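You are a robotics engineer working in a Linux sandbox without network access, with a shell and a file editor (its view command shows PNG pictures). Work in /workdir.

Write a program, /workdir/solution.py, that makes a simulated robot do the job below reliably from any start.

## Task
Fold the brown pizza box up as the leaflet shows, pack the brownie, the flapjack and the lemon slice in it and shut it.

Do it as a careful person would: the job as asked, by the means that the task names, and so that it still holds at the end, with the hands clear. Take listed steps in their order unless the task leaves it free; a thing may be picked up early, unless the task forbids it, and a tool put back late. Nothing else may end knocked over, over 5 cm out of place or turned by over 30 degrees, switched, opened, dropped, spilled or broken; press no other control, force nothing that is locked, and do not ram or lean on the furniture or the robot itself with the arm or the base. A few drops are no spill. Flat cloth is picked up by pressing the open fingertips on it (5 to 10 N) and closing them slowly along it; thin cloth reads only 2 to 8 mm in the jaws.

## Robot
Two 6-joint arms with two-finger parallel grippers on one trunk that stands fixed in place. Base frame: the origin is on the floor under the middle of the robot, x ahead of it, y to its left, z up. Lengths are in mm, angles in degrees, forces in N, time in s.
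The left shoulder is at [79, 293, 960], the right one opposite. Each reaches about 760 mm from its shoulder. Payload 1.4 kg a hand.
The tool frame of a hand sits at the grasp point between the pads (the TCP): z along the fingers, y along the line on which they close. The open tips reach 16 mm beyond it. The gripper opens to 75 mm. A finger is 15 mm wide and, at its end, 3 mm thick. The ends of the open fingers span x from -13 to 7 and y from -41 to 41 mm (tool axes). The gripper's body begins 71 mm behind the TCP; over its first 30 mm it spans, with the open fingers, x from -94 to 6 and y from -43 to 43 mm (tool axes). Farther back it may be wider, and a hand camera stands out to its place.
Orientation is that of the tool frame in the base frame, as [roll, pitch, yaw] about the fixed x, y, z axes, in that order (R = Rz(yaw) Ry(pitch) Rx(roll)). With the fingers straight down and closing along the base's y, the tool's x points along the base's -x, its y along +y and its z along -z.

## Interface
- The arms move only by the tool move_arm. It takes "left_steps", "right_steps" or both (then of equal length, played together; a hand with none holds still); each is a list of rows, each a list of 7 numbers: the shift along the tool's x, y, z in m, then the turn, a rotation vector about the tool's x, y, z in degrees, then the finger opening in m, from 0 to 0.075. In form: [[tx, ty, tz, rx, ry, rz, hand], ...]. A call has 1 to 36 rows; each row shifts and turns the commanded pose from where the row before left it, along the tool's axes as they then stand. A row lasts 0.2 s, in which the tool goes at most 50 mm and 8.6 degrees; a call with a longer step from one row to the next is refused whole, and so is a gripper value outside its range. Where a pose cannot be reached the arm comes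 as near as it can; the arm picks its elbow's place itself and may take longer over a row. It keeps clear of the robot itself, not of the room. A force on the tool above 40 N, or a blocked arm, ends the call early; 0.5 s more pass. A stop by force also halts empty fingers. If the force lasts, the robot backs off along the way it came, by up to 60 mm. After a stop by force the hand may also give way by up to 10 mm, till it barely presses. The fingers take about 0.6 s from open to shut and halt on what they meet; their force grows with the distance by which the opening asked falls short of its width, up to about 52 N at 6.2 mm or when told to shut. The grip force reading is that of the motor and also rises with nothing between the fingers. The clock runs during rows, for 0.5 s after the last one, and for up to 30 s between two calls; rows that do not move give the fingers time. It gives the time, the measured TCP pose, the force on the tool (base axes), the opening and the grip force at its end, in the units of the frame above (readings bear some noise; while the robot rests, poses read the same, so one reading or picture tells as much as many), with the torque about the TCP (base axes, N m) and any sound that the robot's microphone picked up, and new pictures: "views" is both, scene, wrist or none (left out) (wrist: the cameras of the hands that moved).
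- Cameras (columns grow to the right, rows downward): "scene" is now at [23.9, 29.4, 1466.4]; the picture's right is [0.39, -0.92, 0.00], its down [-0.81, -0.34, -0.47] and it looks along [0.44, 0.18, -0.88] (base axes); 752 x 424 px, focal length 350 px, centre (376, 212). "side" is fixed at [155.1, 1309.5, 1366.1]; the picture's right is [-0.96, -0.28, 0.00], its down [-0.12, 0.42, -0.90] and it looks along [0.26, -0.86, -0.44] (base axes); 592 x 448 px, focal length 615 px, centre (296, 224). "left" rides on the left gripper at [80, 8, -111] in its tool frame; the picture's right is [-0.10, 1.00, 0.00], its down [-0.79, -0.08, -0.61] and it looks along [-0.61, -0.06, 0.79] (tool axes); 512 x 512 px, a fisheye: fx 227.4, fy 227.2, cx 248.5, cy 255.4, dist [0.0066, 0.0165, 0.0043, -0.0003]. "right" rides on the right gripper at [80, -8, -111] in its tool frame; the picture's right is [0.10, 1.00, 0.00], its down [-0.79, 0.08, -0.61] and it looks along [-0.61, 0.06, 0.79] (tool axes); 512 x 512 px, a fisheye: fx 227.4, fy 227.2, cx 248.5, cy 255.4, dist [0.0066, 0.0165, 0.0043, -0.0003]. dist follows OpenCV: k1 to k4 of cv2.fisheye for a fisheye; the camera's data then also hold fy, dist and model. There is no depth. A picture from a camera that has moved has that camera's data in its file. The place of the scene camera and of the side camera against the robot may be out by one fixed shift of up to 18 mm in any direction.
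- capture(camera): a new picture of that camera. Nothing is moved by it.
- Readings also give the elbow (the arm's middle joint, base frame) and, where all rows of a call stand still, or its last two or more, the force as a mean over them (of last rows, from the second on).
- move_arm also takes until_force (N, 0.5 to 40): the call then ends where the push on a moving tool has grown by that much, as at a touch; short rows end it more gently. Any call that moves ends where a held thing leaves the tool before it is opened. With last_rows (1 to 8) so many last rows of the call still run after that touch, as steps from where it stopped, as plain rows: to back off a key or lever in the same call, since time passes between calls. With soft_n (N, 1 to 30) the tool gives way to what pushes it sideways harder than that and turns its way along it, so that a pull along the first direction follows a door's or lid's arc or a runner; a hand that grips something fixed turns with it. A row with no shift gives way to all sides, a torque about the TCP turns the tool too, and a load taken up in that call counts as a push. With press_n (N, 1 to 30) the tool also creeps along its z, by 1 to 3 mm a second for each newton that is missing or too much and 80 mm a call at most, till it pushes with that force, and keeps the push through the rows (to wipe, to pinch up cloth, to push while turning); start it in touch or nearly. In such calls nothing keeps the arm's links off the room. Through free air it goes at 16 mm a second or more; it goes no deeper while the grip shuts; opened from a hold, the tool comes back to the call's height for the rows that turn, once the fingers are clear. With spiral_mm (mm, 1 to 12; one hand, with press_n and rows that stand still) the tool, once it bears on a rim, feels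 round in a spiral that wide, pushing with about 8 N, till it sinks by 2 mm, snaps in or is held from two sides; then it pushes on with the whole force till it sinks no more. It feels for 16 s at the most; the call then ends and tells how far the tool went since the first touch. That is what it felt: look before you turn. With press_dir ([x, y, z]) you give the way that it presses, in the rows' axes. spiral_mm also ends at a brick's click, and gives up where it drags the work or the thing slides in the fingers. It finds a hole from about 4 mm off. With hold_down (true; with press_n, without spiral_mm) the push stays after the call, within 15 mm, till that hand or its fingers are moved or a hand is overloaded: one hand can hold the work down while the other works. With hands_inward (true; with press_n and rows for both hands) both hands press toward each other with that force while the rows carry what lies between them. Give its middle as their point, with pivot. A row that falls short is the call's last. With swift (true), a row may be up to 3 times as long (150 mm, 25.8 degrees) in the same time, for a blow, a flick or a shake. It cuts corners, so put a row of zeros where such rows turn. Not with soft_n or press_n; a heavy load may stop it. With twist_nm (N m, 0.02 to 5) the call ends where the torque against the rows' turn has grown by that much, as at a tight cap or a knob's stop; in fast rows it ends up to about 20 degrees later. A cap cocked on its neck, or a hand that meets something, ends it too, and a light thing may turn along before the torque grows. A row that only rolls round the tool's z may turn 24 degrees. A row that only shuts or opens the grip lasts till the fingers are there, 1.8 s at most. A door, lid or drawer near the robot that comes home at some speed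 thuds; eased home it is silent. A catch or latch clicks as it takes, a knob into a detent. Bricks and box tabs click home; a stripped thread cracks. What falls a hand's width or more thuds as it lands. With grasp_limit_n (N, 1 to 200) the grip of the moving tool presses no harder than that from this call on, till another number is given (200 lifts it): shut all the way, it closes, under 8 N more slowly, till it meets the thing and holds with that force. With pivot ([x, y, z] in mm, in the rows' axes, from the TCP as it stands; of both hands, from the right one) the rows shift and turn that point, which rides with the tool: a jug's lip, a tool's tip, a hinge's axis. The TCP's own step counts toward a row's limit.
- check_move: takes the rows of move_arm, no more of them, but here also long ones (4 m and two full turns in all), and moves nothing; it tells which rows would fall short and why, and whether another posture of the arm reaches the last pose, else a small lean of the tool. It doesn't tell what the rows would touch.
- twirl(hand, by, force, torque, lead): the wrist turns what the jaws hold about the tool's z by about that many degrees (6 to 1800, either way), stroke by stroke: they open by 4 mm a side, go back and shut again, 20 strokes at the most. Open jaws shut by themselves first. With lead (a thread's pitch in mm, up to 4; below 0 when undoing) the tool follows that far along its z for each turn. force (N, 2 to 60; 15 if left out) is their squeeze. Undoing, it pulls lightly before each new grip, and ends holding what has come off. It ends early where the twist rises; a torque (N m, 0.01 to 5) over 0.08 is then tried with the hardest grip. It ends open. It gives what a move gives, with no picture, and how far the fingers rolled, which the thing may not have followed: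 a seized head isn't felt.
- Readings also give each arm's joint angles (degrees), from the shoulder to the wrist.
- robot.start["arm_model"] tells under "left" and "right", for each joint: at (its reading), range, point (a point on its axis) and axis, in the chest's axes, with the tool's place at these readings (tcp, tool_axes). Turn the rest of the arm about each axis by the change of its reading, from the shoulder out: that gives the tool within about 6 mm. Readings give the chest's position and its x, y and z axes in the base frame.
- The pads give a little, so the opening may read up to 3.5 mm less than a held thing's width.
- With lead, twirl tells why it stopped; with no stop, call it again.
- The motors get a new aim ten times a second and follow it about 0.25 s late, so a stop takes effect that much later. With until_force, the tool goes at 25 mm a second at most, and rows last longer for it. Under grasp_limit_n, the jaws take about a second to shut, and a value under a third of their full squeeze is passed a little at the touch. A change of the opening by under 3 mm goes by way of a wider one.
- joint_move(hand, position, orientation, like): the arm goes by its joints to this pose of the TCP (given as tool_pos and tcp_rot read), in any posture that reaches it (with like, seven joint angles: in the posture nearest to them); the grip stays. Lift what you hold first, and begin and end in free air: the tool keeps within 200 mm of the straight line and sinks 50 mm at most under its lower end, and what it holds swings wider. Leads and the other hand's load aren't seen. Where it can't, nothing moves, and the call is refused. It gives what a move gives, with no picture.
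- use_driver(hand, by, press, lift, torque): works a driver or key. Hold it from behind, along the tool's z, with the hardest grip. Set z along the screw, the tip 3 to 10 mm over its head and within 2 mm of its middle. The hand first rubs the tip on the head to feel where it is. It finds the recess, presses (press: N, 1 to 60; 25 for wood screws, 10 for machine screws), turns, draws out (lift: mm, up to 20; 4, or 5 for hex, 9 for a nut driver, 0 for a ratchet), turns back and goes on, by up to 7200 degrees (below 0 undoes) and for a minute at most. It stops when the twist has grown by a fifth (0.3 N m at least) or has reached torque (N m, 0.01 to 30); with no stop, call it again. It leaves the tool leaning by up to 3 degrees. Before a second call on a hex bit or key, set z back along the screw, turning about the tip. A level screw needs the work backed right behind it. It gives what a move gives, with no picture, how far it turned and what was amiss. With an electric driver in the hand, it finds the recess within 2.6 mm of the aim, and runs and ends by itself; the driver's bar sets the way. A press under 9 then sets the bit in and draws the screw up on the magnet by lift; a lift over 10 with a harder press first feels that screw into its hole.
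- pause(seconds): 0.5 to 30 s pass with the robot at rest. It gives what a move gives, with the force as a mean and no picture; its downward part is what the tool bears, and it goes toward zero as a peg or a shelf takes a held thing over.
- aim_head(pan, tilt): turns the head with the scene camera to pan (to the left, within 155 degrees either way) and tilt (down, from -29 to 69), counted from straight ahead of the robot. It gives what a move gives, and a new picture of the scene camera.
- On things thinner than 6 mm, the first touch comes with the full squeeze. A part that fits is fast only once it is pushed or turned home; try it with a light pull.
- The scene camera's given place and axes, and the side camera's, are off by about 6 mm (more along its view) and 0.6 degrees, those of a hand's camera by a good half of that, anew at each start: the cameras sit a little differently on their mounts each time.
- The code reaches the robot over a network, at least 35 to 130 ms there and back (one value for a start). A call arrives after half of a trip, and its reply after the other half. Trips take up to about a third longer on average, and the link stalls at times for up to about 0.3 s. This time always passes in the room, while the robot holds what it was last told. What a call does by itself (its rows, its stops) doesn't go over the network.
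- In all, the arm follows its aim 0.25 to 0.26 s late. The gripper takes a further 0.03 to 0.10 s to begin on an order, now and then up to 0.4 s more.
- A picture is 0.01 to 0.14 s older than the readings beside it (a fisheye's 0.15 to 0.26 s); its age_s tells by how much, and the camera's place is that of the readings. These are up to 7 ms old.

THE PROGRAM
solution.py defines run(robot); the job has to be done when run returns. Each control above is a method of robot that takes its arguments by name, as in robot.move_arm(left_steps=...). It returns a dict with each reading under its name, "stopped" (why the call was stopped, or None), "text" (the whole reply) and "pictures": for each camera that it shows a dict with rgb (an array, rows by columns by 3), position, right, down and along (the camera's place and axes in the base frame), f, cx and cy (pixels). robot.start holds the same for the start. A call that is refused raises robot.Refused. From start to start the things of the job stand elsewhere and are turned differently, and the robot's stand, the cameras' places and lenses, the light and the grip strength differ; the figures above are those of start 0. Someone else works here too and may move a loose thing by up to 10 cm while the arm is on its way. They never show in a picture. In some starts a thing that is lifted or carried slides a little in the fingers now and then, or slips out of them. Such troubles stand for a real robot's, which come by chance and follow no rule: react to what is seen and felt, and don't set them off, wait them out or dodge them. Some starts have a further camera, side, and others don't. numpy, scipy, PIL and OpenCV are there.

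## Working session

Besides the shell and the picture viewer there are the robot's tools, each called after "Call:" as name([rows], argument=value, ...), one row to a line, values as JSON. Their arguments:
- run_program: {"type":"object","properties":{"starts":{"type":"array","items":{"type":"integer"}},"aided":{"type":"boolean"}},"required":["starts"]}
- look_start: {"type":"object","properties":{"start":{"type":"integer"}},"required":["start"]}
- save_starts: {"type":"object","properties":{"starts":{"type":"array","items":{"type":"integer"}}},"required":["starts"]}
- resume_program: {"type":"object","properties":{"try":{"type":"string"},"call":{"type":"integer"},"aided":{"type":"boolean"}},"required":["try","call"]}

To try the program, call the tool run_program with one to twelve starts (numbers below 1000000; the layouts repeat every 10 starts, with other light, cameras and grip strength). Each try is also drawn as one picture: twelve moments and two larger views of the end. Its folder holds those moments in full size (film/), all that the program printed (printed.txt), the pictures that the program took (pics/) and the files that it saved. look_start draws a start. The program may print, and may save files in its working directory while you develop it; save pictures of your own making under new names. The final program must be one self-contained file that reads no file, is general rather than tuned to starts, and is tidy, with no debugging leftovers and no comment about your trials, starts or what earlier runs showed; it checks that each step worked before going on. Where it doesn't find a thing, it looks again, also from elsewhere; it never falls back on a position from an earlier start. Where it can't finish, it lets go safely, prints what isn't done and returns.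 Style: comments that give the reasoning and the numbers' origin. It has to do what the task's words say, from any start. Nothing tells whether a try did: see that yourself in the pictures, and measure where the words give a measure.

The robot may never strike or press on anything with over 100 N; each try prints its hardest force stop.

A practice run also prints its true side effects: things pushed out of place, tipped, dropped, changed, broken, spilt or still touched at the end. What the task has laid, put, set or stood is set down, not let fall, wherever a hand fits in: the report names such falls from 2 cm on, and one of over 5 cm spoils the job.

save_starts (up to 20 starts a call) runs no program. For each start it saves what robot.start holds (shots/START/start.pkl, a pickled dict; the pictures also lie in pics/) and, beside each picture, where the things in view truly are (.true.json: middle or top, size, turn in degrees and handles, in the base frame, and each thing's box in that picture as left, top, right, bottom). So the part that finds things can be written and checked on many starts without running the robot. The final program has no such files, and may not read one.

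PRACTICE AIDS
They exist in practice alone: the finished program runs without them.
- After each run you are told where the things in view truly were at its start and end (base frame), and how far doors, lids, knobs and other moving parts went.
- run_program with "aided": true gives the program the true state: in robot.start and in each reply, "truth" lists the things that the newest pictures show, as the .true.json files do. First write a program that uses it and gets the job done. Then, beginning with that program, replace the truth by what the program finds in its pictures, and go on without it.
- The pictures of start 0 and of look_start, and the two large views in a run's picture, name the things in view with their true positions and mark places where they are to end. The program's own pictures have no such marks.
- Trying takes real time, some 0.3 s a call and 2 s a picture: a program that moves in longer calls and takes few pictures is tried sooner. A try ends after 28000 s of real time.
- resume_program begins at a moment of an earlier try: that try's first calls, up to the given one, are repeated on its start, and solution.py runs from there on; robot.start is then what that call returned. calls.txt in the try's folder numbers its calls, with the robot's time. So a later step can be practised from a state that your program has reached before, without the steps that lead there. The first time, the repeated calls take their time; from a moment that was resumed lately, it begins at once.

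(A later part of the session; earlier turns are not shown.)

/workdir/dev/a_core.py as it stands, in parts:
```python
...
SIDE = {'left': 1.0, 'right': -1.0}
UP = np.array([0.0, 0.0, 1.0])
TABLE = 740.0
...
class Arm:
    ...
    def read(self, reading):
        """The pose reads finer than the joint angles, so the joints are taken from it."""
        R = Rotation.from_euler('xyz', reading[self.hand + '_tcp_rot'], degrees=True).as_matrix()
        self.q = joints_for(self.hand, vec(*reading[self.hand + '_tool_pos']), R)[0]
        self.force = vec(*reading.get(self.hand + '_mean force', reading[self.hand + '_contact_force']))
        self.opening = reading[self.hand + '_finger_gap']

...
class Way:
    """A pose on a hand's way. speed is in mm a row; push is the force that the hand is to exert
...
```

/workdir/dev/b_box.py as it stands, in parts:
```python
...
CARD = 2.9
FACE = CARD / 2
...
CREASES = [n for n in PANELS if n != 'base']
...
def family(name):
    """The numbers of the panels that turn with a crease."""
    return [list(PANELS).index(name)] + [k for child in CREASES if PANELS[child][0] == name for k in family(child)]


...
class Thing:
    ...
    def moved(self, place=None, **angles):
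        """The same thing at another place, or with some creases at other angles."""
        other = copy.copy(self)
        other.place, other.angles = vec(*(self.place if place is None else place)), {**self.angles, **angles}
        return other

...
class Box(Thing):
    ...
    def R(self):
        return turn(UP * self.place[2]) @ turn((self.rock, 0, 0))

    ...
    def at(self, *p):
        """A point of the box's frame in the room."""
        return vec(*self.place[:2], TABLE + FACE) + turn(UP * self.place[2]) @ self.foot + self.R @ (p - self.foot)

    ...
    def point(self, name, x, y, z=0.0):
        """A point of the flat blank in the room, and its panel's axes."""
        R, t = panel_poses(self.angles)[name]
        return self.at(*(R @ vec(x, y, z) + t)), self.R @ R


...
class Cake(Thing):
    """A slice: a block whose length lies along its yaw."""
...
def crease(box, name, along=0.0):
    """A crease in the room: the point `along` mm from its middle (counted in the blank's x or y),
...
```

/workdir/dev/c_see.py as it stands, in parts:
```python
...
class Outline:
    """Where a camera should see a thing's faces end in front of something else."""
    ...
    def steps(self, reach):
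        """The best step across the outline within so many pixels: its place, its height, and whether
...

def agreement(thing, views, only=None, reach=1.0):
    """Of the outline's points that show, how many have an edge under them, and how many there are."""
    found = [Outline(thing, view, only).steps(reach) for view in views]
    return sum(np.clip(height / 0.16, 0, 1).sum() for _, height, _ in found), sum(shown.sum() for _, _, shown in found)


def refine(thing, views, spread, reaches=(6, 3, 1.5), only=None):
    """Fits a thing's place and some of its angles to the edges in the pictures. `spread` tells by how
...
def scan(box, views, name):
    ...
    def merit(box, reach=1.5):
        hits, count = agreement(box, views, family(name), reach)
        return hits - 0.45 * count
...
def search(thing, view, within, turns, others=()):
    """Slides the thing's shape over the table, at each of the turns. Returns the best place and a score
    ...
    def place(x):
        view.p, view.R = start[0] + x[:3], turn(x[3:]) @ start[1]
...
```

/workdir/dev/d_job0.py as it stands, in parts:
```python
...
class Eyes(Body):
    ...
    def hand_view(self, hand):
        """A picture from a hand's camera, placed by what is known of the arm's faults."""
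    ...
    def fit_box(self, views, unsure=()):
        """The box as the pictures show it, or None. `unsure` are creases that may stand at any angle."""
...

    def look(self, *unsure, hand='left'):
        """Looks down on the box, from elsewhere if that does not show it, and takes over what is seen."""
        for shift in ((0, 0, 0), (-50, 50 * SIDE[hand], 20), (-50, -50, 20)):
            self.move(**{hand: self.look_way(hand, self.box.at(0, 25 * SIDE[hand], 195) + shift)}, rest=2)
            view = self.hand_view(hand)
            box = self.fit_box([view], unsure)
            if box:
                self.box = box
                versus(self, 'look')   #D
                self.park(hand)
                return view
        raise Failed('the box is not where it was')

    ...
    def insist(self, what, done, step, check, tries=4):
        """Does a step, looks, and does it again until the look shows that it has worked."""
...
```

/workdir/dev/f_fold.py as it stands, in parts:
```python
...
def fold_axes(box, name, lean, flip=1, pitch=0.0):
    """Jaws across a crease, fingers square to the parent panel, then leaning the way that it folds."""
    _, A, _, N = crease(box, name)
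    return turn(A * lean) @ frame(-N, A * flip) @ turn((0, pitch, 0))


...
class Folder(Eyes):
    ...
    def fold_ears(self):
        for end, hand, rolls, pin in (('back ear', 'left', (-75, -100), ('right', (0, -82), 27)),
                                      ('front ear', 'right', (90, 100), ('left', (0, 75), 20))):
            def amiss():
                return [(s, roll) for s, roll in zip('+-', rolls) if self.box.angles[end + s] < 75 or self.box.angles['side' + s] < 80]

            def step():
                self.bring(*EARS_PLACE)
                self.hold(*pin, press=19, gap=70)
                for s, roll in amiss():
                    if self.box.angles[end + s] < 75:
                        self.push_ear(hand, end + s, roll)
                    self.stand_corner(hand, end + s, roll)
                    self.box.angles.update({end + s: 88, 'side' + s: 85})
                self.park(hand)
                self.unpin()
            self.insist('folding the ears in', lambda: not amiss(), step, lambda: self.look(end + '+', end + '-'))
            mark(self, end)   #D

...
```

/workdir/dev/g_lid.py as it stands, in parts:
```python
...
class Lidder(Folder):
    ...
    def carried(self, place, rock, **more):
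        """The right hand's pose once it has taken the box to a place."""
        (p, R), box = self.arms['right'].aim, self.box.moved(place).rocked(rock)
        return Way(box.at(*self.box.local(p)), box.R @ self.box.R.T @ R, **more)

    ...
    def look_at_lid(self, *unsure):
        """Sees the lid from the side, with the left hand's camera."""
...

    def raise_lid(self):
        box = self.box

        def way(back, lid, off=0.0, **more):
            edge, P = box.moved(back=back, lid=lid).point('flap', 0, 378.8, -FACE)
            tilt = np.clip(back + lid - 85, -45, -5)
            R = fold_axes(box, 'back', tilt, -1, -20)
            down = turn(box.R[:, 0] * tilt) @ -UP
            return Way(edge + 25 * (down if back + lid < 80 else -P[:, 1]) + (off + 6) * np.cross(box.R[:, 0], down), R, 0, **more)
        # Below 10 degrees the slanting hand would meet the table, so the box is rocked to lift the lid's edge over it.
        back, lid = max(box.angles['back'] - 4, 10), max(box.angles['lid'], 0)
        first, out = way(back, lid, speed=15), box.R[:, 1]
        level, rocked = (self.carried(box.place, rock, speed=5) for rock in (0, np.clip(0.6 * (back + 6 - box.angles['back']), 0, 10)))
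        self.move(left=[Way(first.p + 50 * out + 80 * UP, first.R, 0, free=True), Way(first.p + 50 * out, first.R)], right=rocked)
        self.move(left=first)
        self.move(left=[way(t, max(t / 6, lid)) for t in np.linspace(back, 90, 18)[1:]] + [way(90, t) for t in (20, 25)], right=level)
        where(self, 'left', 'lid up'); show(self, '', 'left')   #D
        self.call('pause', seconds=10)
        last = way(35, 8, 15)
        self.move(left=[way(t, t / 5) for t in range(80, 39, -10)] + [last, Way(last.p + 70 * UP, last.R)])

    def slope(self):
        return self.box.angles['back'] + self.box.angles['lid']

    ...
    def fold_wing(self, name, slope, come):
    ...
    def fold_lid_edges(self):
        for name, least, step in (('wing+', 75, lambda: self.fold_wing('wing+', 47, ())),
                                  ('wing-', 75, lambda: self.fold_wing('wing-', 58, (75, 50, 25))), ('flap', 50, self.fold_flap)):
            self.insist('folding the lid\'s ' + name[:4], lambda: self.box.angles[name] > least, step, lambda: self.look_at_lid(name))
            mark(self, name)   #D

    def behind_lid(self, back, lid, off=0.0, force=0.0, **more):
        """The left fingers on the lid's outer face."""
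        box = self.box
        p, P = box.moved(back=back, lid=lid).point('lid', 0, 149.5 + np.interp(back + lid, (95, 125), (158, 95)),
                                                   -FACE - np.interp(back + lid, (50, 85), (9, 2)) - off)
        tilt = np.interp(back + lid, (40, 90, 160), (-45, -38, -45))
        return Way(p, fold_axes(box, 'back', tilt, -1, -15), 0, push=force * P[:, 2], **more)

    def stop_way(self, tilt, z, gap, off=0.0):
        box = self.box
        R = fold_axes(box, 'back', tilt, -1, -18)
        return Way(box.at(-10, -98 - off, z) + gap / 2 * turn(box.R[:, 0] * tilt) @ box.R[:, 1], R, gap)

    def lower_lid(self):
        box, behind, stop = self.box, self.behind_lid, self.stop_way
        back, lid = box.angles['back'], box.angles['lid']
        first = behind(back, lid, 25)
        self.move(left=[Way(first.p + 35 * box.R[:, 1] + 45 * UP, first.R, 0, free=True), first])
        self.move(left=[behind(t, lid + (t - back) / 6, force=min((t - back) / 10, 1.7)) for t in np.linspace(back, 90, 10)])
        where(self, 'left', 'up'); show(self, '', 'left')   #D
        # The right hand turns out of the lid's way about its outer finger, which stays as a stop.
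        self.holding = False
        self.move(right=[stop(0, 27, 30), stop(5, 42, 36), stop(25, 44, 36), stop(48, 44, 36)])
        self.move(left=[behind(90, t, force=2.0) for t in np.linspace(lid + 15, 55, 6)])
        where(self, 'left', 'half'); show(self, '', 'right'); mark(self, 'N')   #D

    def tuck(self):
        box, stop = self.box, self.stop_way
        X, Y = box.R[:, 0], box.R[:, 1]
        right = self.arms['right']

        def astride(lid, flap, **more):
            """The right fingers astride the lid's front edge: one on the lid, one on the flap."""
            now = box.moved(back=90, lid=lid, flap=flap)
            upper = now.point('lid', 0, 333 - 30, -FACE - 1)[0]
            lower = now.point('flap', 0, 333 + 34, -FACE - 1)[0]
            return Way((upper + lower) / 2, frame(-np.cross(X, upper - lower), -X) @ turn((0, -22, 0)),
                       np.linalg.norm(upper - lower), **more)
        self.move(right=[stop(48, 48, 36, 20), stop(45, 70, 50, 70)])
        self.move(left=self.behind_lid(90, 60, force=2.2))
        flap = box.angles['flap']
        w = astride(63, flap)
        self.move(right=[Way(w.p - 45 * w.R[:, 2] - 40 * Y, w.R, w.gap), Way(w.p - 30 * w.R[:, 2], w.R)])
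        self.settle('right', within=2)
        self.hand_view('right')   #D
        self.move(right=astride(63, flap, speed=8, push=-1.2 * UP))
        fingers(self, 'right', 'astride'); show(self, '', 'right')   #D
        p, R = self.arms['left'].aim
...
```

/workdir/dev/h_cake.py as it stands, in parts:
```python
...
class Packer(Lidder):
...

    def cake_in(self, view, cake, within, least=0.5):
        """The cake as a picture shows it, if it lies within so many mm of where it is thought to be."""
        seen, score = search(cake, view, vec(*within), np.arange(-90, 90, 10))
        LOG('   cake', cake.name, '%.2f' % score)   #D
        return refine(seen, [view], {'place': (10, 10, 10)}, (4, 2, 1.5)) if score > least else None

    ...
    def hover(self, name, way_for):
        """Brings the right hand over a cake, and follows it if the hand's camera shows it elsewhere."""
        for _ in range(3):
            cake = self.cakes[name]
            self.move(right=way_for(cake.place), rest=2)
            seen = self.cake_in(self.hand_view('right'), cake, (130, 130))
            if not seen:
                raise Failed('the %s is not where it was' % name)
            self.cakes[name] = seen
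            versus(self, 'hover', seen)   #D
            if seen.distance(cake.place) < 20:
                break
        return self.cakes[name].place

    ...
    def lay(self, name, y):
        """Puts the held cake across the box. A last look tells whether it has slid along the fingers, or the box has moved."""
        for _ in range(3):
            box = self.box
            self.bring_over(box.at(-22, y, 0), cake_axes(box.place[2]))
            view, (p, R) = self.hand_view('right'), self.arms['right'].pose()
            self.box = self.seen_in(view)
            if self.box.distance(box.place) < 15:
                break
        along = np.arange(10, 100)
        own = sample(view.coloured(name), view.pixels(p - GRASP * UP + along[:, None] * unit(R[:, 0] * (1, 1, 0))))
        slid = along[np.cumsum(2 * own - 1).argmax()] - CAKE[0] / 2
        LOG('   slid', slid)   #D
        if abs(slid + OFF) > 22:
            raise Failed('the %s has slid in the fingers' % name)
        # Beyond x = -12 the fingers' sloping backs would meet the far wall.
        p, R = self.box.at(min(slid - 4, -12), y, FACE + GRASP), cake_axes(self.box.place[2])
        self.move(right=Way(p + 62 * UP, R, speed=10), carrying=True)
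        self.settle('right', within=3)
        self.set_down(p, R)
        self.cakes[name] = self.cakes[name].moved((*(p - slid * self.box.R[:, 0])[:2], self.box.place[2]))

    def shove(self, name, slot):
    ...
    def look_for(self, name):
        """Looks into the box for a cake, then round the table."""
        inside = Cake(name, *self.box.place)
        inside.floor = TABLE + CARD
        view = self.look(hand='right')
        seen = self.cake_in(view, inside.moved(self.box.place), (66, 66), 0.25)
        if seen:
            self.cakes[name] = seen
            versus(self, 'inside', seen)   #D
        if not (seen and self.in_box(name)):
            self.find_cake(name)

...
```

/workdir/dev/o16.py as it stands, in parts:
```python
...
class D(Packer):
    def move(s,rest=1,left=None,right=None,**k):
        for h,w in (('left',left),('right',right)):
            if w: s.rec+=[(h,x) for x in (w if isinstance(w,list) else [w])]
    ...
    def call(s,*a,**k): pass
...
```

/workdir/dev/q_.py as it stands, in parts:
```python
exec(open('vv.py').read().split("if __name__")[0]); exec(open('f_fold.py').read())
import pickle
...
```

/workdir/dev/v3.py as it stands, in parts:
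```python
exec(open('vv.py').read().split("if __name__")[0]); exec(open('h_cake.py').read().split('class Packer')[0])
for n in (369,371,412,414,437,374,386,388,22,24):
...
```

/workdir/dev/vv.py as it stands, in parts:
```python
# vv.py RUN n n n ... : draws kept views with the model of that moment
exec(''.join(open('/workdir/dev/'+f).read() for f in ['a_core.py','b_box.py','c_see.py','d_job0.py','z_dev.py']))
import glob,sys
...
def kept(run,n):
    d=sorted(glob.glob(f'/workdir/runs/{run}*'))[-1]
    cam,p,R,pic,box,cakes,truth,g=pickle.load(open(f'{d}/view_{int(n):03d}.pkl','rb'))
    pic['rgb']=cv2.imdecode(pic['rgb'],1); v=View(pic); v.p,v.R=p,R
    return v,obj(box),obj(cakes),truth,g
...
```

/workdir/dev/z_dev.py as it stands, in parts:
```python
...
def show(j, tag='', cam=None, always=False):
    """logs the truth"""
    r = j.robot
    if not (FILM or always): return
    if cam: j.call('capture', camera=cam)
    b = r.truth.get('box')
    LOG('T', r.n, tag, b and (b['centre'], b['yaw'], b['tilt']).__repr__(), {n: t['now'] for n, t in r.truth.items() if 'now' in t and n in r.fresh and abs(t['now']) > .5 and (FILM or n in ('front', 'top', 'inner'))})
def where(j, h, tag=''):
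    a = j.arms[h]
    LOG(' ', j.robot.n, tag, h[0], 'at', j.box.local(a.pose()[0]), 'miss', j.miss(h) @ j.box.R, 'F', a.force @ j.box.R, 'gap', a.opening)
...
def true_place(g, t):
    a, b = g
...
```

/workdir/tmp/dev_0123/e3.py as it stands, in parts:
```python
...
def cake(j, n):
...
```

View /workdir/tmp/a.png

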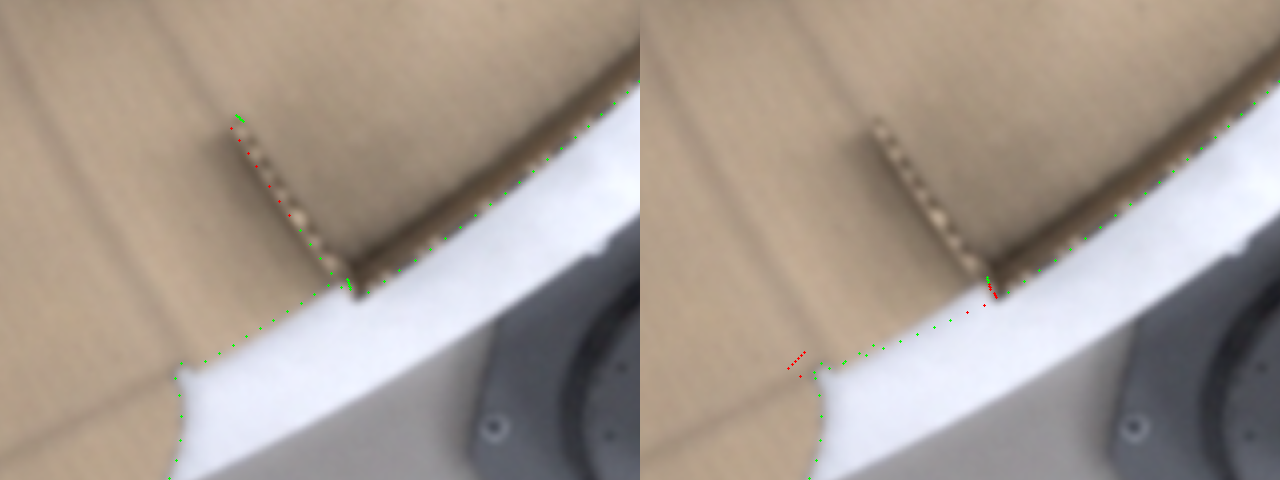

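```bash
cd /workdir/dev; python3 - <<'E'
def sub(f,a,b):
    s=open(f).read(); assert s.count(a)==1,(f,a,s.count(a)); open(f,'w').write(s.replace(a,b))
sub('c_see.py',"hits, count = agreement(box, views, family(name), reach)","hits, count = agreement(box, views, reach=reach)")
sub('c_see.py',"def agreement(thing, views, only=None, reach=1.0):","def agreement(thing, views, reach=1.0):")
sub('c_see.py',"found = [Outline(thing, view, only).steps(reach) for view in views]","found = [Outline(thing, view).steps(reach) for view in views]")
sub('d_job0.py',"def look(self, *unsure, hand='left'):","def look(self, *unsure, hand='left', y=25.0):")
sub('d_job0.py',"self.box.at(0, 25 * SIDE[hand], 195) + shift","self.box.at(0, y * SIDE[hand], 195) + shift")
sub('f_fold.py',"""        for end, hand, rolls, pin in (('back ear', 'left', (-75, -100), ('right', (0, -82), 27)),
                                      ('front ear', 'right', (90, 100), ('left', (0, 75), 20))):""",
"""        # The check looks from the box's other end: from straight above, an ear is only a line.
        for end, hand, rolls, pin, y in (('back ear', 'left', (-75, -100), ('right', (0, -82), 27), -60),
                                         ('front ear', 'right', (90, 100), ('left', (0, 75), 20), 25)):""")
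sub('f_fold.py',"lambda: self.look(end + '+', end + '-'))","lambda: self.look(end + '+', end + '-', y=y))")
s=open('g_lid.py').read()
a=s.index("    def raise_lid(self):"); b=s.index("    def slope(self):")
s=s[:a]+'''    def behind_lid(self, back, lid, reach, off=0.0, force=0.0, **more):
        """The left fingers on the lid's outer face, so far from its crease. While the lid is low,
        its edge rides on their sloping back."""
        box, slope = self.box, back + lid
        p, P = box.moved(back=back, lid=lid).point('lid', 0, 149.5 + reach, -FACE - np.interp(slope, (10, 50, 85), (19, 9, 2)) - off)
        return Way(p, fold_axes(box, 'back', np.interp(slope, (40, 90, 160), (-45, -38, -45)), -1, -15), 0, push=force * P[:, 2], **more)

    def raise_lid(self):
        """The lid's own crease may take half of the bend, so the fingers go ever deeper behind the lid as it rises."""
        box = self.box

        def way(back, lid, **more):
            return self.behind_lid(back, lid, np.interp(back + lid, (10, 40, 90), (208, 200, 140)), **more)
        # Below 10 degrees the slanting hand would meet the table, so the box is rocked to lift the lid's edge over it.
        back, lid = max(box.angles['back'] - 4, 10), max(box.angles['lid'], 0)
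        first, out = way(back, lid, speed=15), box.R[:, 1]
        level, rocked = (self.carried(box.place, rock, speed=5) for rock in (0, np.clip(0.6 * (back + 6 - box.angles['back']), 0, 10)))
        self.move(left=[Way(first.p + 50 * out + 80 * UP, first.R, 0, free=True), Way(first.p + 50 * out, first.R)], right=rocked)
        self.move(left=first)
        self.move(left=[way(t, max(t / 6, lid), speed=12) for t in np.linspace(back, 90, 18)[1:]] + [way(90, t) for t in (20, 25)], right=level)
        where(self, 'left', 'lid up'); show(self, '', 'left')   #D
        self.call('pause', seconds=10)
        last = way(35, 8, off=15)
        self.move(left=[way(t, t / 5) for t in range(80, 39, -10)] + [last, Way(last.p + 40 * out + 60 * UP, last.R)])

'''+s[b:]
a=s.index("    def behind_lid(self, back, lid, off=0.0"); b=s.index("    def stop_way")
s=s[:a]+s[b:]
s=s.replace("""        box, behind, stop = self.box, self.behind_lid, self.stop_way
        back, lid = box.angles['back'], box.angles['lid']
        first = behind(back, lid, 25)
""","""        box, stop = self.box, self.stop_way

        def behind(back, lid, **more):
            return self.behind_lid(back, lid, np.interp(back + lid, (95, 125), (158, 95)), **more)
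        back, lid = box.angles['back'], box.angles['lid']
        first = behind(back, lid, off=25)
""").replace("self.behind_lid(90, 60, force=2.2)","self.behind_lid(90, 60, 95, force=2.2)")
a="""        for name, least, step in (('wing+', 75, lambda: self.fold_wing('wing+', 47, ())),
                                  ('wing-', 75, lambda: self.fold_wing('wing-', 58, (75, 50, 25))), ('flap', 50, self.fold_flap)):
            self.insist('folding the lid\\'s ' + name[:4], lambda: self.box.angles[name] > least, step, lambda: self.look_at_lid(name))
"""
assert a in s
s=s.replace(a,"""        for name, rests, step in (('wing+', 89, lambda: self.fold_wing('wing+', 47, ())),
                                  ('wing-', 89, lambda: self.fold_wing('wing-', 58, (75, 50, 25))), ('flap', 68, self.fold_flap)):
            self.insist('folding the lid\\'s ' + name[:4], lambda: self.box.angles[name] > rests - 16, step, lambda: self.look_at_lid(name))
            self.box.angles[name] = rests      # surer than the picture, which shows it nearly edge-on
""")
open('g_lid.py','w').write(s)
sub('h_cake.py',"seen = self.cake_in(self.hand_view('right'), cake, (130, 130))","seen = self.cake_in(self.hand_view('right'), cake, (130, 130))")
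sub('h_cake.py',"def cake_in(self, view, cake, within, least=0.5):","def cake_in(self, view, cake, within):")
sub('h_cake.py',"""        return refine(seen, [view], {'place': (10, 10, 10)}, (4, 2, 1.5)) if score > least else None""",
"""        least = 0.5 if cake.floor == TABLE else 0.25      # in the box, a wall may hide a part of it
        return refine(seen, [view], {'place': (10, 10, 10)}, (4, 2, 1.5)) if score > least else None""")
sub('h_cake.py',"seen = self.cake_in(view, inside.moved(self.box.place), (66, 66), 0.25)","seen = self.cake_in(view, inside.moved(self.box.place), (72, 72))")
sub('h_cake.py',"""        self.cakes[name] = self.cakes[name].moved((*(p - slid * self.box.R[:, 0])[:2], self.box.place[2]))
""","""        self.cakes[name] = Cake(name, *(p - slid * self.box.R[:, 0])[:2], self.box.place[2], TABLE + CARD)
""")
sub('h_cake.py',"""        inside = Cake(name, *self.box.place)
        inside.floor = TABLE + CARD
        view = self.look(hand='right')
        seen = self.cake_in(view, inside.moved(self.box.place), (72, 72))""","""        view = self.look(hand='right')
        seen = self.cake_in(view, Cake(name, *self.box.place, TABLE + CARD), (72, 72))""")
sub('b_box.py',"""    floor = TABLE

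    def __init__(self, name, x, y, yaw):
        super().__init__(x, y, yaw)
        self.name = name
""","""
    def __init__(self, name, x, y, yaw, floor=TABLE):
        super().__init__(x, y, yaw)
        self.name, self.floor = name, floor
""")
E
cat > v6.py <<'E'
# offline: scans on all looks of a batch
exec(open('vv.py').read().split("if __name__")[0])
import re,time
from multiprocessing import Pool
LOG=lambda *a:None
def one(a):
    run,n,stage=a
    v,b,c,t,g=kept(run,n); j=object.__new__(Eyes)
    if stage==4: un=[k for k in CREASES if 'ear' in k]; b=b.moved(**{k:t[k]['now'] for k in un if k in t})
    if stage==7: un=['wing+','wing-','flap']
    if stage==8: un=[]; b=b.moved(back=35,lid=10,flap=68,**{'wing+':89,'wing-':89})
    j.box=b; t0=time.time(); r=j.fit_box([v],un)
    if r is None: return run,n,None
    names=un+(['side+','side-'] if stage==4 else ['back','lid'])
    return run[-2:],n,stage,(r.place-true_place(g,t['box'])).round().tolist(),' '.join('%d/%s'%(r.angles[k],round(t[k]['now']) if k in t else '') for k in names),round(time.time()-t0,1)
jobs=[]
for d in sorted(glob.glob(f'/workdir/runs/{sys.argv[1]}_*')):
    st=0
    for l in open(d+'/log.txt'):
        m=re.search(r'MARK K(\d+)',l)
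        if m: st=int(m[1])
        m=re.match(r'V (\d+) (look|lid)',l)
        if m and st==int(sys.argv[2]):
            n=int(m[1])
            while not glob.glob(f'{d}/view_{n:03d}.pkl'): n-=1
            jobs.append((d.split('/')[-1],n,st))
for r in Pool(4).map(one,jobs[::int(sys.argv[3])]): print(*r)
E
python3 v6.py 072 4 2; python3 v6.py 072 8 3; ../mkall; ./dry 0 4 6 | grep -v 'start:'
```

```text
30 157 4 [3.0, 3.0, 1.0] -11/-12 -12/-11 28/-12 11/-11 87/86 79/80 5.2
30 190 4 [4.0, 2.0, 0.0] -11/-11 103/85 12/-12 92/92 87/87 86/87 2.6
30 231 4 [3.0, 3.0, 1.0] 90/91 102/85 86/85 92/91 87/87 87/87 2.6
31 157 4 [2.0, 2.0, 0.0] -6/-7 -6/-7 -5/-5 -5/-4 84/84 72/74 4.8
31 209 4 [1.0, 2.0, 0.0] 88/88 86/86 91/89 90/90 86/86 84/85 2.6
32 146 4 [2.0, 1.0, -0.0] -7/-8 -8/-8 -11/-10 18/-10 85/84 73/74 5.0
32 197 4 [1.0, 4.0, 0.0] 89/90 103/86 86/86 87/92 86/86 87/87 2.4
33 138 4 [3.0, 1.0, -0.0] 0/-1 0/-1 100/-10 -7/-7 82/83 68/69 4.9
33 186 4 [2.0, -0.0, -0.0] 89/90 101/87 89/88 89/95 84/84 86/86 2.5
34 168 4 [3.0, 2.0, 1.0] 5/-7 10/-7 -10/-10 13/-9 -10/84 78/79 4.8
34 209 4 [2.0, 2.0, 1.0] -7/-7 102/86 13/-10 83/90 85/85 86/86 2.5
35 179 4 [3.0, 2.0, 0.0] -7/-7 -7/-7 -2/-1 0/-1 85/84 71/72 4.7
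35 215 4 [3.0, 3.0, 1.0] -7/-7 87/86 12/-1 91/91 86/85 84/84 2.3
35 247 4 [2.0, 3.0, 1.0] -7/-7 87/86 11/-1 91/91 86/85 84/84 2.4
36 148 4 [3.0, 1.0, 1.0] -7/-8 -8/-8 -2/-2 -1/-2 85/85 66/68 4.6
36 182 4 [3.0, 2.0, 1.0] -7/-8 104/87 14/-2 92/91 86/86 84/85 2.2
37 191 4 [3.0, 1.0, 1.0] -9/-9 -9/-9 -12/-11 -10/-11 85/85 76/76 4.4
37 225 4 [3.0, 2.0, 0.0] -9/-9 101/88 12/-11 85/91 86/86 86/87 1.9
38 167 4 [3.0, 2.0, 1.0] 0/-1 0/0 123/-9 18/-8 83/84 74/75 3.4
38 202 4 [4.0, 2.0, 1.0] 0/-1 85/85 15/-9 92/92 84/84 85/86 1.4
39 168 4 [3.0, 2.0, 1.0] -8/-8 -8/-8 -1/-1 0/-1 85/85 66/67 3.3
39 200 4 [2.0, 3.0, 1.0] -8/-8 103/84 -1/-1 95/94 86/86 84/84 1.4
30 345 8 [-0.0, -2.0, -1.0] 33/34 6/ 0.8
30 417 8 [-1.0, 1.0, -0.0] 32/34 9/ 0.8
31 351 8 [-3.0, 1.0, -0.0] 33/35 8/ 0.8
31 413 8 [-2.0, 1.0, -0.0] 34/35 7/ 0.8
32 364 8 [-0.0, -2.0, 0.0] 32/34 9/ 0.8
33 293 8 [-5.0, 5.0, -2.0] 22/35 21/ 1.2
33 351 8 [-0.0, -3.0, -1.0] 31/35 10/ 0.9
33 369 8 [-3.0, 4.0, -1.0] 20/35 26/ 0.9
34 376 8 [0.0, 0.0, 0.0] 36/35 5/ 0.7
34 443 8 [1.0, 1.0, 0.0] 38/35 3/ 0.7
37 424 8 [0.0, -0.0, -0.0] 35/35 6/ 0.7
38 340 8 [0.0, -2.0, -0.0] 34/36 8/ 0.8
38 403 8 [2.0, -1.0, 0.0] 34/ 9/ 1.0
39 346 8 [1.0, -3.0, -0.0] 31/ 14/ 0.9
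39 407 8 [1.0, 1.0, 0.0] 37/ 8/ 0.8
39 463 8 [1.0, -1.0, 0.0] 34/ 10/ 0.6
0  f>330,-272 b>391,42 f>418,-24 l~530,-200 l>402,15
4  f>391,42 b>418,-24 l~518,-170 l>402,15
6  b>391,42 f>418,-24 l~540,-240 l>402,15
apart fold_ears:1199 push_ear:1166 32 L6 row 20
apart fold_ears:1199 push_ear:1169 39 L6 row 0
left raise_back:1427 raise_lid:1409 10 L0 [363. 498. 847.] [-50.  49.  74.  78.  47. -44.]
left raise_back:1427 raise_lid:1415 6 L6 [372. 434. 946.] [-42.  32.  80.  82.  45. -34.]
left raise_back:1427 look_at_lid:1384 9 L6 [370. 406. 958.] [-36.  24.  84.  79.  52. -29.]
left fold_wing:1460 bend:1432 9 L0 [ 239.   89. 1017.] [55.  2. 90. 79. 97. -4.]
left fold_wing:1460 bend:1445 9 L6 [ 249.   98. 1020.] [47.  2. 89. 79. 90.  2.]
left fold_lid_edges:1479 look_at_lid:1384 12 L6 [ 270.  121. 1022.] [40. -1. 92. 76. 90.  2.]
plate bring:1036 slide:1028 32 L4 row 8
right run:1943 second:1938 12 L4 [372. 159. 901.] [ 64.  50.  53.  54. 102. -57.]
```

```bash
cd /workdir; ls; ls dev; wc -l dev/*.py; cat mkall
```

```text
__pycache__
dev
dev_bak_072
lg
mk
mkall
pics
runs
shots
solution.py
start0
sum
tmp
a_core.py
b_box.py
base0.py
c_see.py
d_job0.py
dry
e.py
e2.py
e3.py
f_fold.py
g0.py
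g_lid.py
geo.py
h_cake.py
kin.py
kin0.py
o1.py
o10.py
o11.py
o12.py
o13.py
o14.py
o15.py
o16.py
o2.py
o3.py
o4.py
o5.py
o6.py
o7.py
o8.py
o9.py
plan.py
q_.py
t1.py
t2.py
t3.py
t4.py
t5.py
t6.py
tr.py
util.py
v0.py
v1.py
v2.py
v3.py
v4.py
v5.py
v6.py
vv.py
vw
z_dev.py
   300 dev/a_core.py
   159 dev/b_box.py
    19 dev/base0.py
   305 dev/c_see.py
   206 dev/d_job0.py
    19 dev/e.py
     7 dev/e2.py
    18 dev/e3.py
   366 dev/f_fold.py
     4 dev/g0.py
   225 dev/g_lid.py
    27 dev/geo.py
   281 dev/h_cake.py
    54 dev/kin.py
    15 dev/kin0.py
    22 dev/o1.py
    37 dev/o10.py
    29 dev/o11.py
    32 dev/o12.py
    30 dev/o13.py
    15 dev/o14.py
    22 dev/o15.py
    28 dev/o16.py
    66 dev/o2.py
    32 dev/o3.py
    14 dev/o4.py
    19 dev/o5.py
    16 dev/o6.py
    17 dev/o7.py
    37 dev/o8.py
    23 dev/o9.py
    67 dev/plan.py
    10 dev/q_.py
    14 dev/t1.py
    25 dev/t2.py
    28 dev/t3.py
    12 dev/t4.py
     6 dev/t5.py
     3 dev/t6.py
     8 dev/tr.py
    34 dev/util.py
    12 dev/v0.py
    11 dev/v1.py
    19 dev/v2.py
    11 dev/v3.py
    12 dev/v4.py
     9 dev/v5.py
    27 dev/v6.py
    24 dev/vv.py
    84 dev/z_dev.py
  2860 total
#!/bin/bash
cd /workdir/dev; ../mk "$@" f_fold.py g_lid.py h_cake.py e.py
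```

```bash
cd /workdir/dev; cat a_core.py
```

```text
import copy
import re

import cv2
import numpy as np
from scipy.ndimage import gaussian_filter, map_coordinates
from scipy.optimize import least_squares
from scipy.spatial import ConvexHull
from scipy.spatial.transform import Rotation

HANDS = ('left', 'right')
SIDE = {'left': 1.0, 'right': -1.0}
UP = np.array([0.0, 0.0, 1.0])
TABLE = 740.0


class Failed(Exception):
    """A step did not work and cannot be put right."""


# ---------------------------------------------------------------- geometry

def vec(*a):
    return np.array(a, float)


def unit(v):
    v = np.asarray(v, float)
    return v / np.linalg.norm(v)


def turn(v):
    """Rotation matrix of a rotation vector in degrees."""
    return cv2.Rodrigues(np.radians(np.asarray(v, float)))[0]


def turn_of(R):
    return np.degrees(Rotation.from_matrix(R).as_rotvec())


def cosd(a):
    return np.cos(np.radians(a))


def sind(a):
    return np.sin(np.radians(a))


def frame(z, x):
    """Tool axes with the fingers along z and the camera as near to x as can be."""
    z = unit(z)
    x = unit(np.asarray(x, float) - z * np.dot(x, z))
    return np.c_[x, np.cross(z, x), z]


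# The arm's links, from arm_model with all joints turned back to zero.
RANGE = np.array([[-148, 173], [-88, 118], [2, 175], [-88, 88], [2, 178], [-118, 118]], float)
UPPER, FORE, KINK = 264.0, np.hypot(60, 245), np.degrees(np.arctan2(60, 245))


def links(hand, q):
    """Points on the six joint axes, the axes, and the TCP's pose, for a faultless arm."""
    s = SIDE[hand]
    steps = [(60, 300 * s, 960), (20, 0, 0), (0, 0, 264), (-60, 0, 245), (0, 0, 74), (0, 0, 0)]
    axes = [(0, 0, -s), (0, 1, 0), (0, 1, 0), (0, 1, 0), (-s, 0, 0), (0, 1, 0)]
    p, R, P, A = np.zeros(3), np.eye(3), [], []
    for step, axis, angle in zip(steps, axes, q):
        p = p + R @ step
        P.append(p)
        A.append(R @ axis)
        R = R @ turn(np.multiply(axis, angle))
    return (np.array(P), np.array(A), p + R @ (44, -166.3 * s, 0),
            R @ np.array([[1, 0, 0], [0, 0, -s], [0, s, 0]]))


def joints_for(hand, p, R):
    """Elbow-up joint angles for a TCP pose, and the room left to the nearest limit in degrees.
    The last 12 mm of the reach are not used: with a straight elbow, friction reads as 40 N."""
    s, x, z = SIDE[hand], R[:, 0], R[:, 2]
    w = p - 166.3 * z - 44 * x - (60, 300 * s, 960)
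    swing = np.arctan2(w[1], w[0])
    out = vec(np.cos(swing), np.sin(swing), 0)
    pitch = np.arctan2(z @ out, z[2]) % (2 * np.pi)
    r, h = w @ out - 20 - 74 * np.sin(pitch), w[2] - 74 * np.cos(pitch)
    bend = np.arccos(np.clip((r * r + h * h - UPPER ** 2 - FORE ** 2) / (2 * UPPER * FORE), -1, 1))
    lean = np.arctan2(r, h) - np.arctan2(FORE * np.sin(bend), UPPER + FORE * np.cos(bend))
    x0 = np.cos(pitch) * out - np.sin(pitch) * UP
    q = np.degrees([-s * swing, lean, bend, pitch - lean - bend,
                    np.arccos(np.clip(s * (z[0] * out[1] - z[1] * out[0]), -1, 1)),
                    -s * np.arctan2(np.cross(x0, x) @ z, x0 @ x)]) + vec(0, 0, KINK, -KINK, 0, 0)
    return q, min((q - RANGE[:, 0]).min(), (RANGE[:, 1] - q).min(), (UPPER + FORE - np.hypot(r, h) - 12) / 1.5)


# ---------------------------------------------------------------- the arms

TIP = vec(0, 0, 16)                                   # middle of the fingers' ends, from the TCP
PLAY = vec(0.17, 0.0, 0.0, 0.13, 0.22, 0.26)          # half the gears' backlash, degrees
STIFF = np.radians(vec(80, 80, 80, 10, 10, 10))       # joint stiffness, N m a degree
BASE_MIDDLE = vec(400, 0, 800)


class Arm:
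    """One arm: how it differs from a faultless one, its friction, and what it was last told.

    All poses outside this class are true poses of the fingers' ends ("the tip")."""

    def __init__(self, hand, reading):
        self.hand = hand
        self.fault = np.zeros(18)      # joint zeros (6), shift and turn of the base (6) and of the camera (6)
        self.fingers = np.zeros(3)     # where the camera sees the tip, against where it should be
        self.drag = np.array([[0.4, 1.2, 1.1, 0.8, 0.7, 0.6]] * 2)   # lag by friction, going down and going up
        self.way = np.zeros(6)         # the way that each joint last went
        self.gap = 75.0
        self.read(reading)
        self.told = self.q.copy()
        self.aim = self.pose()
        self.aim_q = self.q.copy()
        self.push = np.zeros(6)

    def read(self, reading):
        """The pose reads finer than the joint angles, so the joints are taken from it."""
        R = Rotation.from_euler('xyz', reading[self.hand + '_tcp_rot'], degrees=True).as_matrix()
        self.q = joints_for(self.hand, vec(*reading[self.hand + '_tool_pos']), R)[0]
        self.force = vec(*reading.get(self.hand + '_mean force', reading[self.hand + '_contact_force']))
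        self.opening = reading[self.hand + '_finger_gap']

    def mount(self, q, way, fault):
        """True pose of the tool frame that the camera's data refer to."""
        _, _, p, R = links(self.hand, q + fault[:6] - PLAY * way)
        B = turn(fault[9:12])
        p, R = B @ (p - BASE_MIDDLE) + BASE_MIDDLE + fault[6:9], B @ R
        return p + R @ fault[12:15], R @ turn(fault[15:18])

    def pose(self, q=None):
        p, R = self.mount(self.q if q is None else q, self.way, self.fault)
        return p + R @ (TIP + self.fingers), R

    def solve(self, p, R):
        """Joint readings (backlash aside) that bring the tip to a pose, and the room left."""
        f = self.fault
        Rf = R @ turn(f[15:18]).T
        pf = p - R @ (TIP + self.fingers) - Rf @ f[12:15]
        B = turn(f[9:12])
        q, room = joints_for(self.hand, B.T @ (pf - f[6:9] - BASE_MIDDLE) + BASE_MIDDLE, B.T @ Rf)
        q = q - f[:6]
        return q, min(room, (q - RANGE[:, 0]).min(), (RANGE[:, 1] - q).min())

    def order(self, p, R, push):
        """The joint order that brings the tip to a pose: past it by each joint's friction,
        and by the give of the soft joints under the force that the tip is to exert."""
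        q, room = self.solve(p, R)
        if room < 0:
            raise Failed('the %s hand cannot reach %s' % (self.hand, np.round(p)))
        step = q - self.aim_q
        self.way = np.clip(self.way + step / 0.12, -1, 1)
        self.aim, self.aim_q, self.push = (p, R), q, push
        P, A, tcp, axes = links(self.hand, q)
        give = (np.cross(A, (tcp + axes @ TIP - P) / 1000) @ push[:3] + A @ push[3:]) / STIFF
        q = q + self.way * (PLAY + np.where(self.way > 0, self.drag[1], self.drag[0]))
        # An arm counts as blocked once it stays about 110 mm behind its order.
        for share in np.arange(1, 0, -0.03):
            if np.linalg.norm(links(self.hand, q + share * give)[2] - tcp) < 100:
                break
        return q + share * give

    def force_for(self, shift):
        """The change of push that would move the tip so far, were it free."""
        P, A, tcp, axes = links(self.hand, self.q)
        J = np.cross(A, tcp + axes @ TIP - P)
        return np.linalg.solve(J.T @ (J * np.radians(1 / STIFF)[:, None]) / 1000, shift)

    def rows_to(self, q, gap):
        """Rows from the last order to a new one; one row, unless that would be too long."""
        _, _, p0, R0 = links(self.hand, self.told)
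        _, _, p1, R1 = links(self.hand, q)
        spin = turn_of(R0.T @ R1)
        self.told, self.gap = q, gap
        return R0.T @ (p1 - p0), spin, gap


def cut_rows(shift, spin, gap, n):
    return [[*(turn(spin * i / n).T @ shift / n / 1000), *(spin / n), gap / 1000] for i in range(n)]


class Way:
    """A pose on a hand's way. speed is in mm a row; push is the force that the hand is to exert
    (at the tip, or at the point `at`), and twist a torque on top of it.
    The tip goes there in a straight line or, if `free`, by turning each joint evenly."""

    def __init__(self, p, R, gap=None, speed=35.0, push=(0, 0, 0), at=None, twist=(0, 0, 0), free=False):
        self.p, self.R, self.gap, self.speed, self.free = vec(*p), R, gap, speed, free
        self.push = np.r_[push, vec(*twist) + (0 if at is None else np.cross(at - self.p, push) / 1000)]


class Body:
    """Moves the hands along ways given in true coordinates."""

    def __init__(self, robot):
        self.robot = robot
        self.last = robot.start
        self.arms = {h: Arm(h, robot.start) for h in HANDS}
        self.heard = ''

    def call(self, name, **args):
        reply = getattr(self.robot, name)(**args)
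        if 'left_tool_pos' in reply:
            self.last = reply
            for arm in self.arms.values():
                arm.read(reply)
        self.heard += ' '.join(line for line in reply['text'].split('\n') if 'sound' in line or 'hear' in line)
        return reply

    def orders(self, hand, ways):
        arm, out = self.arms[hand], []
        gap = arm.gap
        for w in ways:
            (p0, R0), push0, gap0 = arm.aim, arm.push, gap
            gap = gap if w.gap is None else w.gap
            spin = turn_of(R0.T @ w.R)
            n = int(np.ceil(max(np.linalg.norm(w.p - p0) / w.speed, np.linalg.norm(spin) / min(7.0, 2.5 + w.speed / 4),
                                np.linalg.norm((w.push - push0) * (1, 1, 1, 5, 5, 5)) / 3.0, abs(gap - gap0) / 25.0, 1)))
            q0, q1 = arm.aim_q, arm.solve(w.p, w.R)[0]
            for t in np.arange(1, n + 1) / n:
                p, R = p0 + (w.p - p0) * t, R0 @ turn(spin * t)
                if w.free and t < 1:
                    p, R = arm.pose(q0 + (q1 - q0) * t + PLAY * arm.way)
                out.append((arm.order(p, R, push0 + (w.push - push0) * t), gap0 + (gap - gap0) * t))
        return out

    def play(self, orders, rest=1, carrying=False, **options):
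        """Sends joint orders as rows, both hands in step."""
        count, done = max(len(o) for o in orders.values()) + rest, 0
        while done < count:
            rows, owner = {h: [] for h in orders}, []
            while done < count and len(owner) < 30:
                legs = {h: self.arms[h].rows_to(*o[min(done, len(o) - 1)]) for h, o in orders.items()}
                n = max(int(max(np.linalg.norm(s) / 49.0, np.linalg.norm(r) / 8.4)) + 1 for s, r, _ in legs.values())
                for h in orders:
                    rows[h] += cut_rows(*legs[h], n)
                owner += [done] * n
                done += 1
            reply = self.call('move_arm', **{h + '_steps': r for h, r in rows.items()}, **options)
            why = reply['stopped'] or ''.join(line for line in reply['text'].split('\n') if 'out of reach' in line)
            if not why:
                continue
            if reply['stopped']:      # a stop lets both arms go slack
                orders = {h: orders.get(h, [(arm.told, arm.gap)]) for h, arm in self.arms.items()}
            for h in orders:
                self.arms[h].told = self.arms[h].q.copy()
            if 'held thing' in why and not carrying:
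                # Card that touches both fingers counts as held; its coming free is no mishap.
                row = re.search(r'row (\d+)', why)
                done = min(owner[min(int(row[1]), len(owner)) - 1] if row else done, count - 1)
                continue
            for h in orders:
                arm = self.arms[h]
                arm.aim, arm.aim_q, arm.push = arm.pose(), arm.q.copy(), np.zeros(6)
            raise Failed('a move was cut short: ' + why)

    def move(self, rest=1, left=None, right=None, **options):
        ways = {h: w if isinstance(w, list) else [w] for h, w in zip(HANDS, (left, right)) if w}
        self.play({h: self.orders(h, w) for h, w in ways.items()}, rest, **options)

    def miss(self, hand):
        arm = self.arms[hand]
        return arm.pose()[0] - arm.aim[0]

    def settle(self, *hands, within=1.0):
        """In free air: nudges each joint that has stuck short of its aim, or slid past it."""
        for _ in range(3):
            orders = {}
            for h in hands:
                arm = self.arms[h]
                if np.linalg.norm(self.miss(h)) < within:
                    continue
                left = arm.aim_q + PLAY * arm.way - arm.q
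                q = arm.told.copy()
                for j in np.nonzero(abs(left) > 0.06)[0]:
                    s = np.sign(left[j])
                    if (arm.told[j] - arm.q[j]) * s > 0.6 * arm.drag[int(s > 0), j]:
                        q[j] += left[j]
                    else:
                        q[j] = arm.aim_q[j] + s * (PLAY[j] + 0.9 * arm.drag[int(s > 0), j])
                    arm.way[j] = s
                orders[h] = [(q, arm.gap)]
            if not orders:
                return
            before = {h: self.arms[h].q.copy() for h in orders}
            self.play(orders, rest=0)
            for h in orders:
                self.learn_drag(h, before[h], 0.08)

    def learn_drag(self, hand, before, least):
        """A joint that has just crept toward its order lags it by exactly its friction."""
        arm = self.arms[hand]
        for j in range(6):
            s = np.sign(arm.q[j] - before[j])
            lag = (arm.told[j] - arm.q[j]) * s
            if abs(arm.q[j] - before[j]) > least and s == arm.way[j] and 0 < lag < 2.5:
                arm.drag[int(s > 0), j] += 0.35 * (lag - arm.drag[int(s > 0), j])
```

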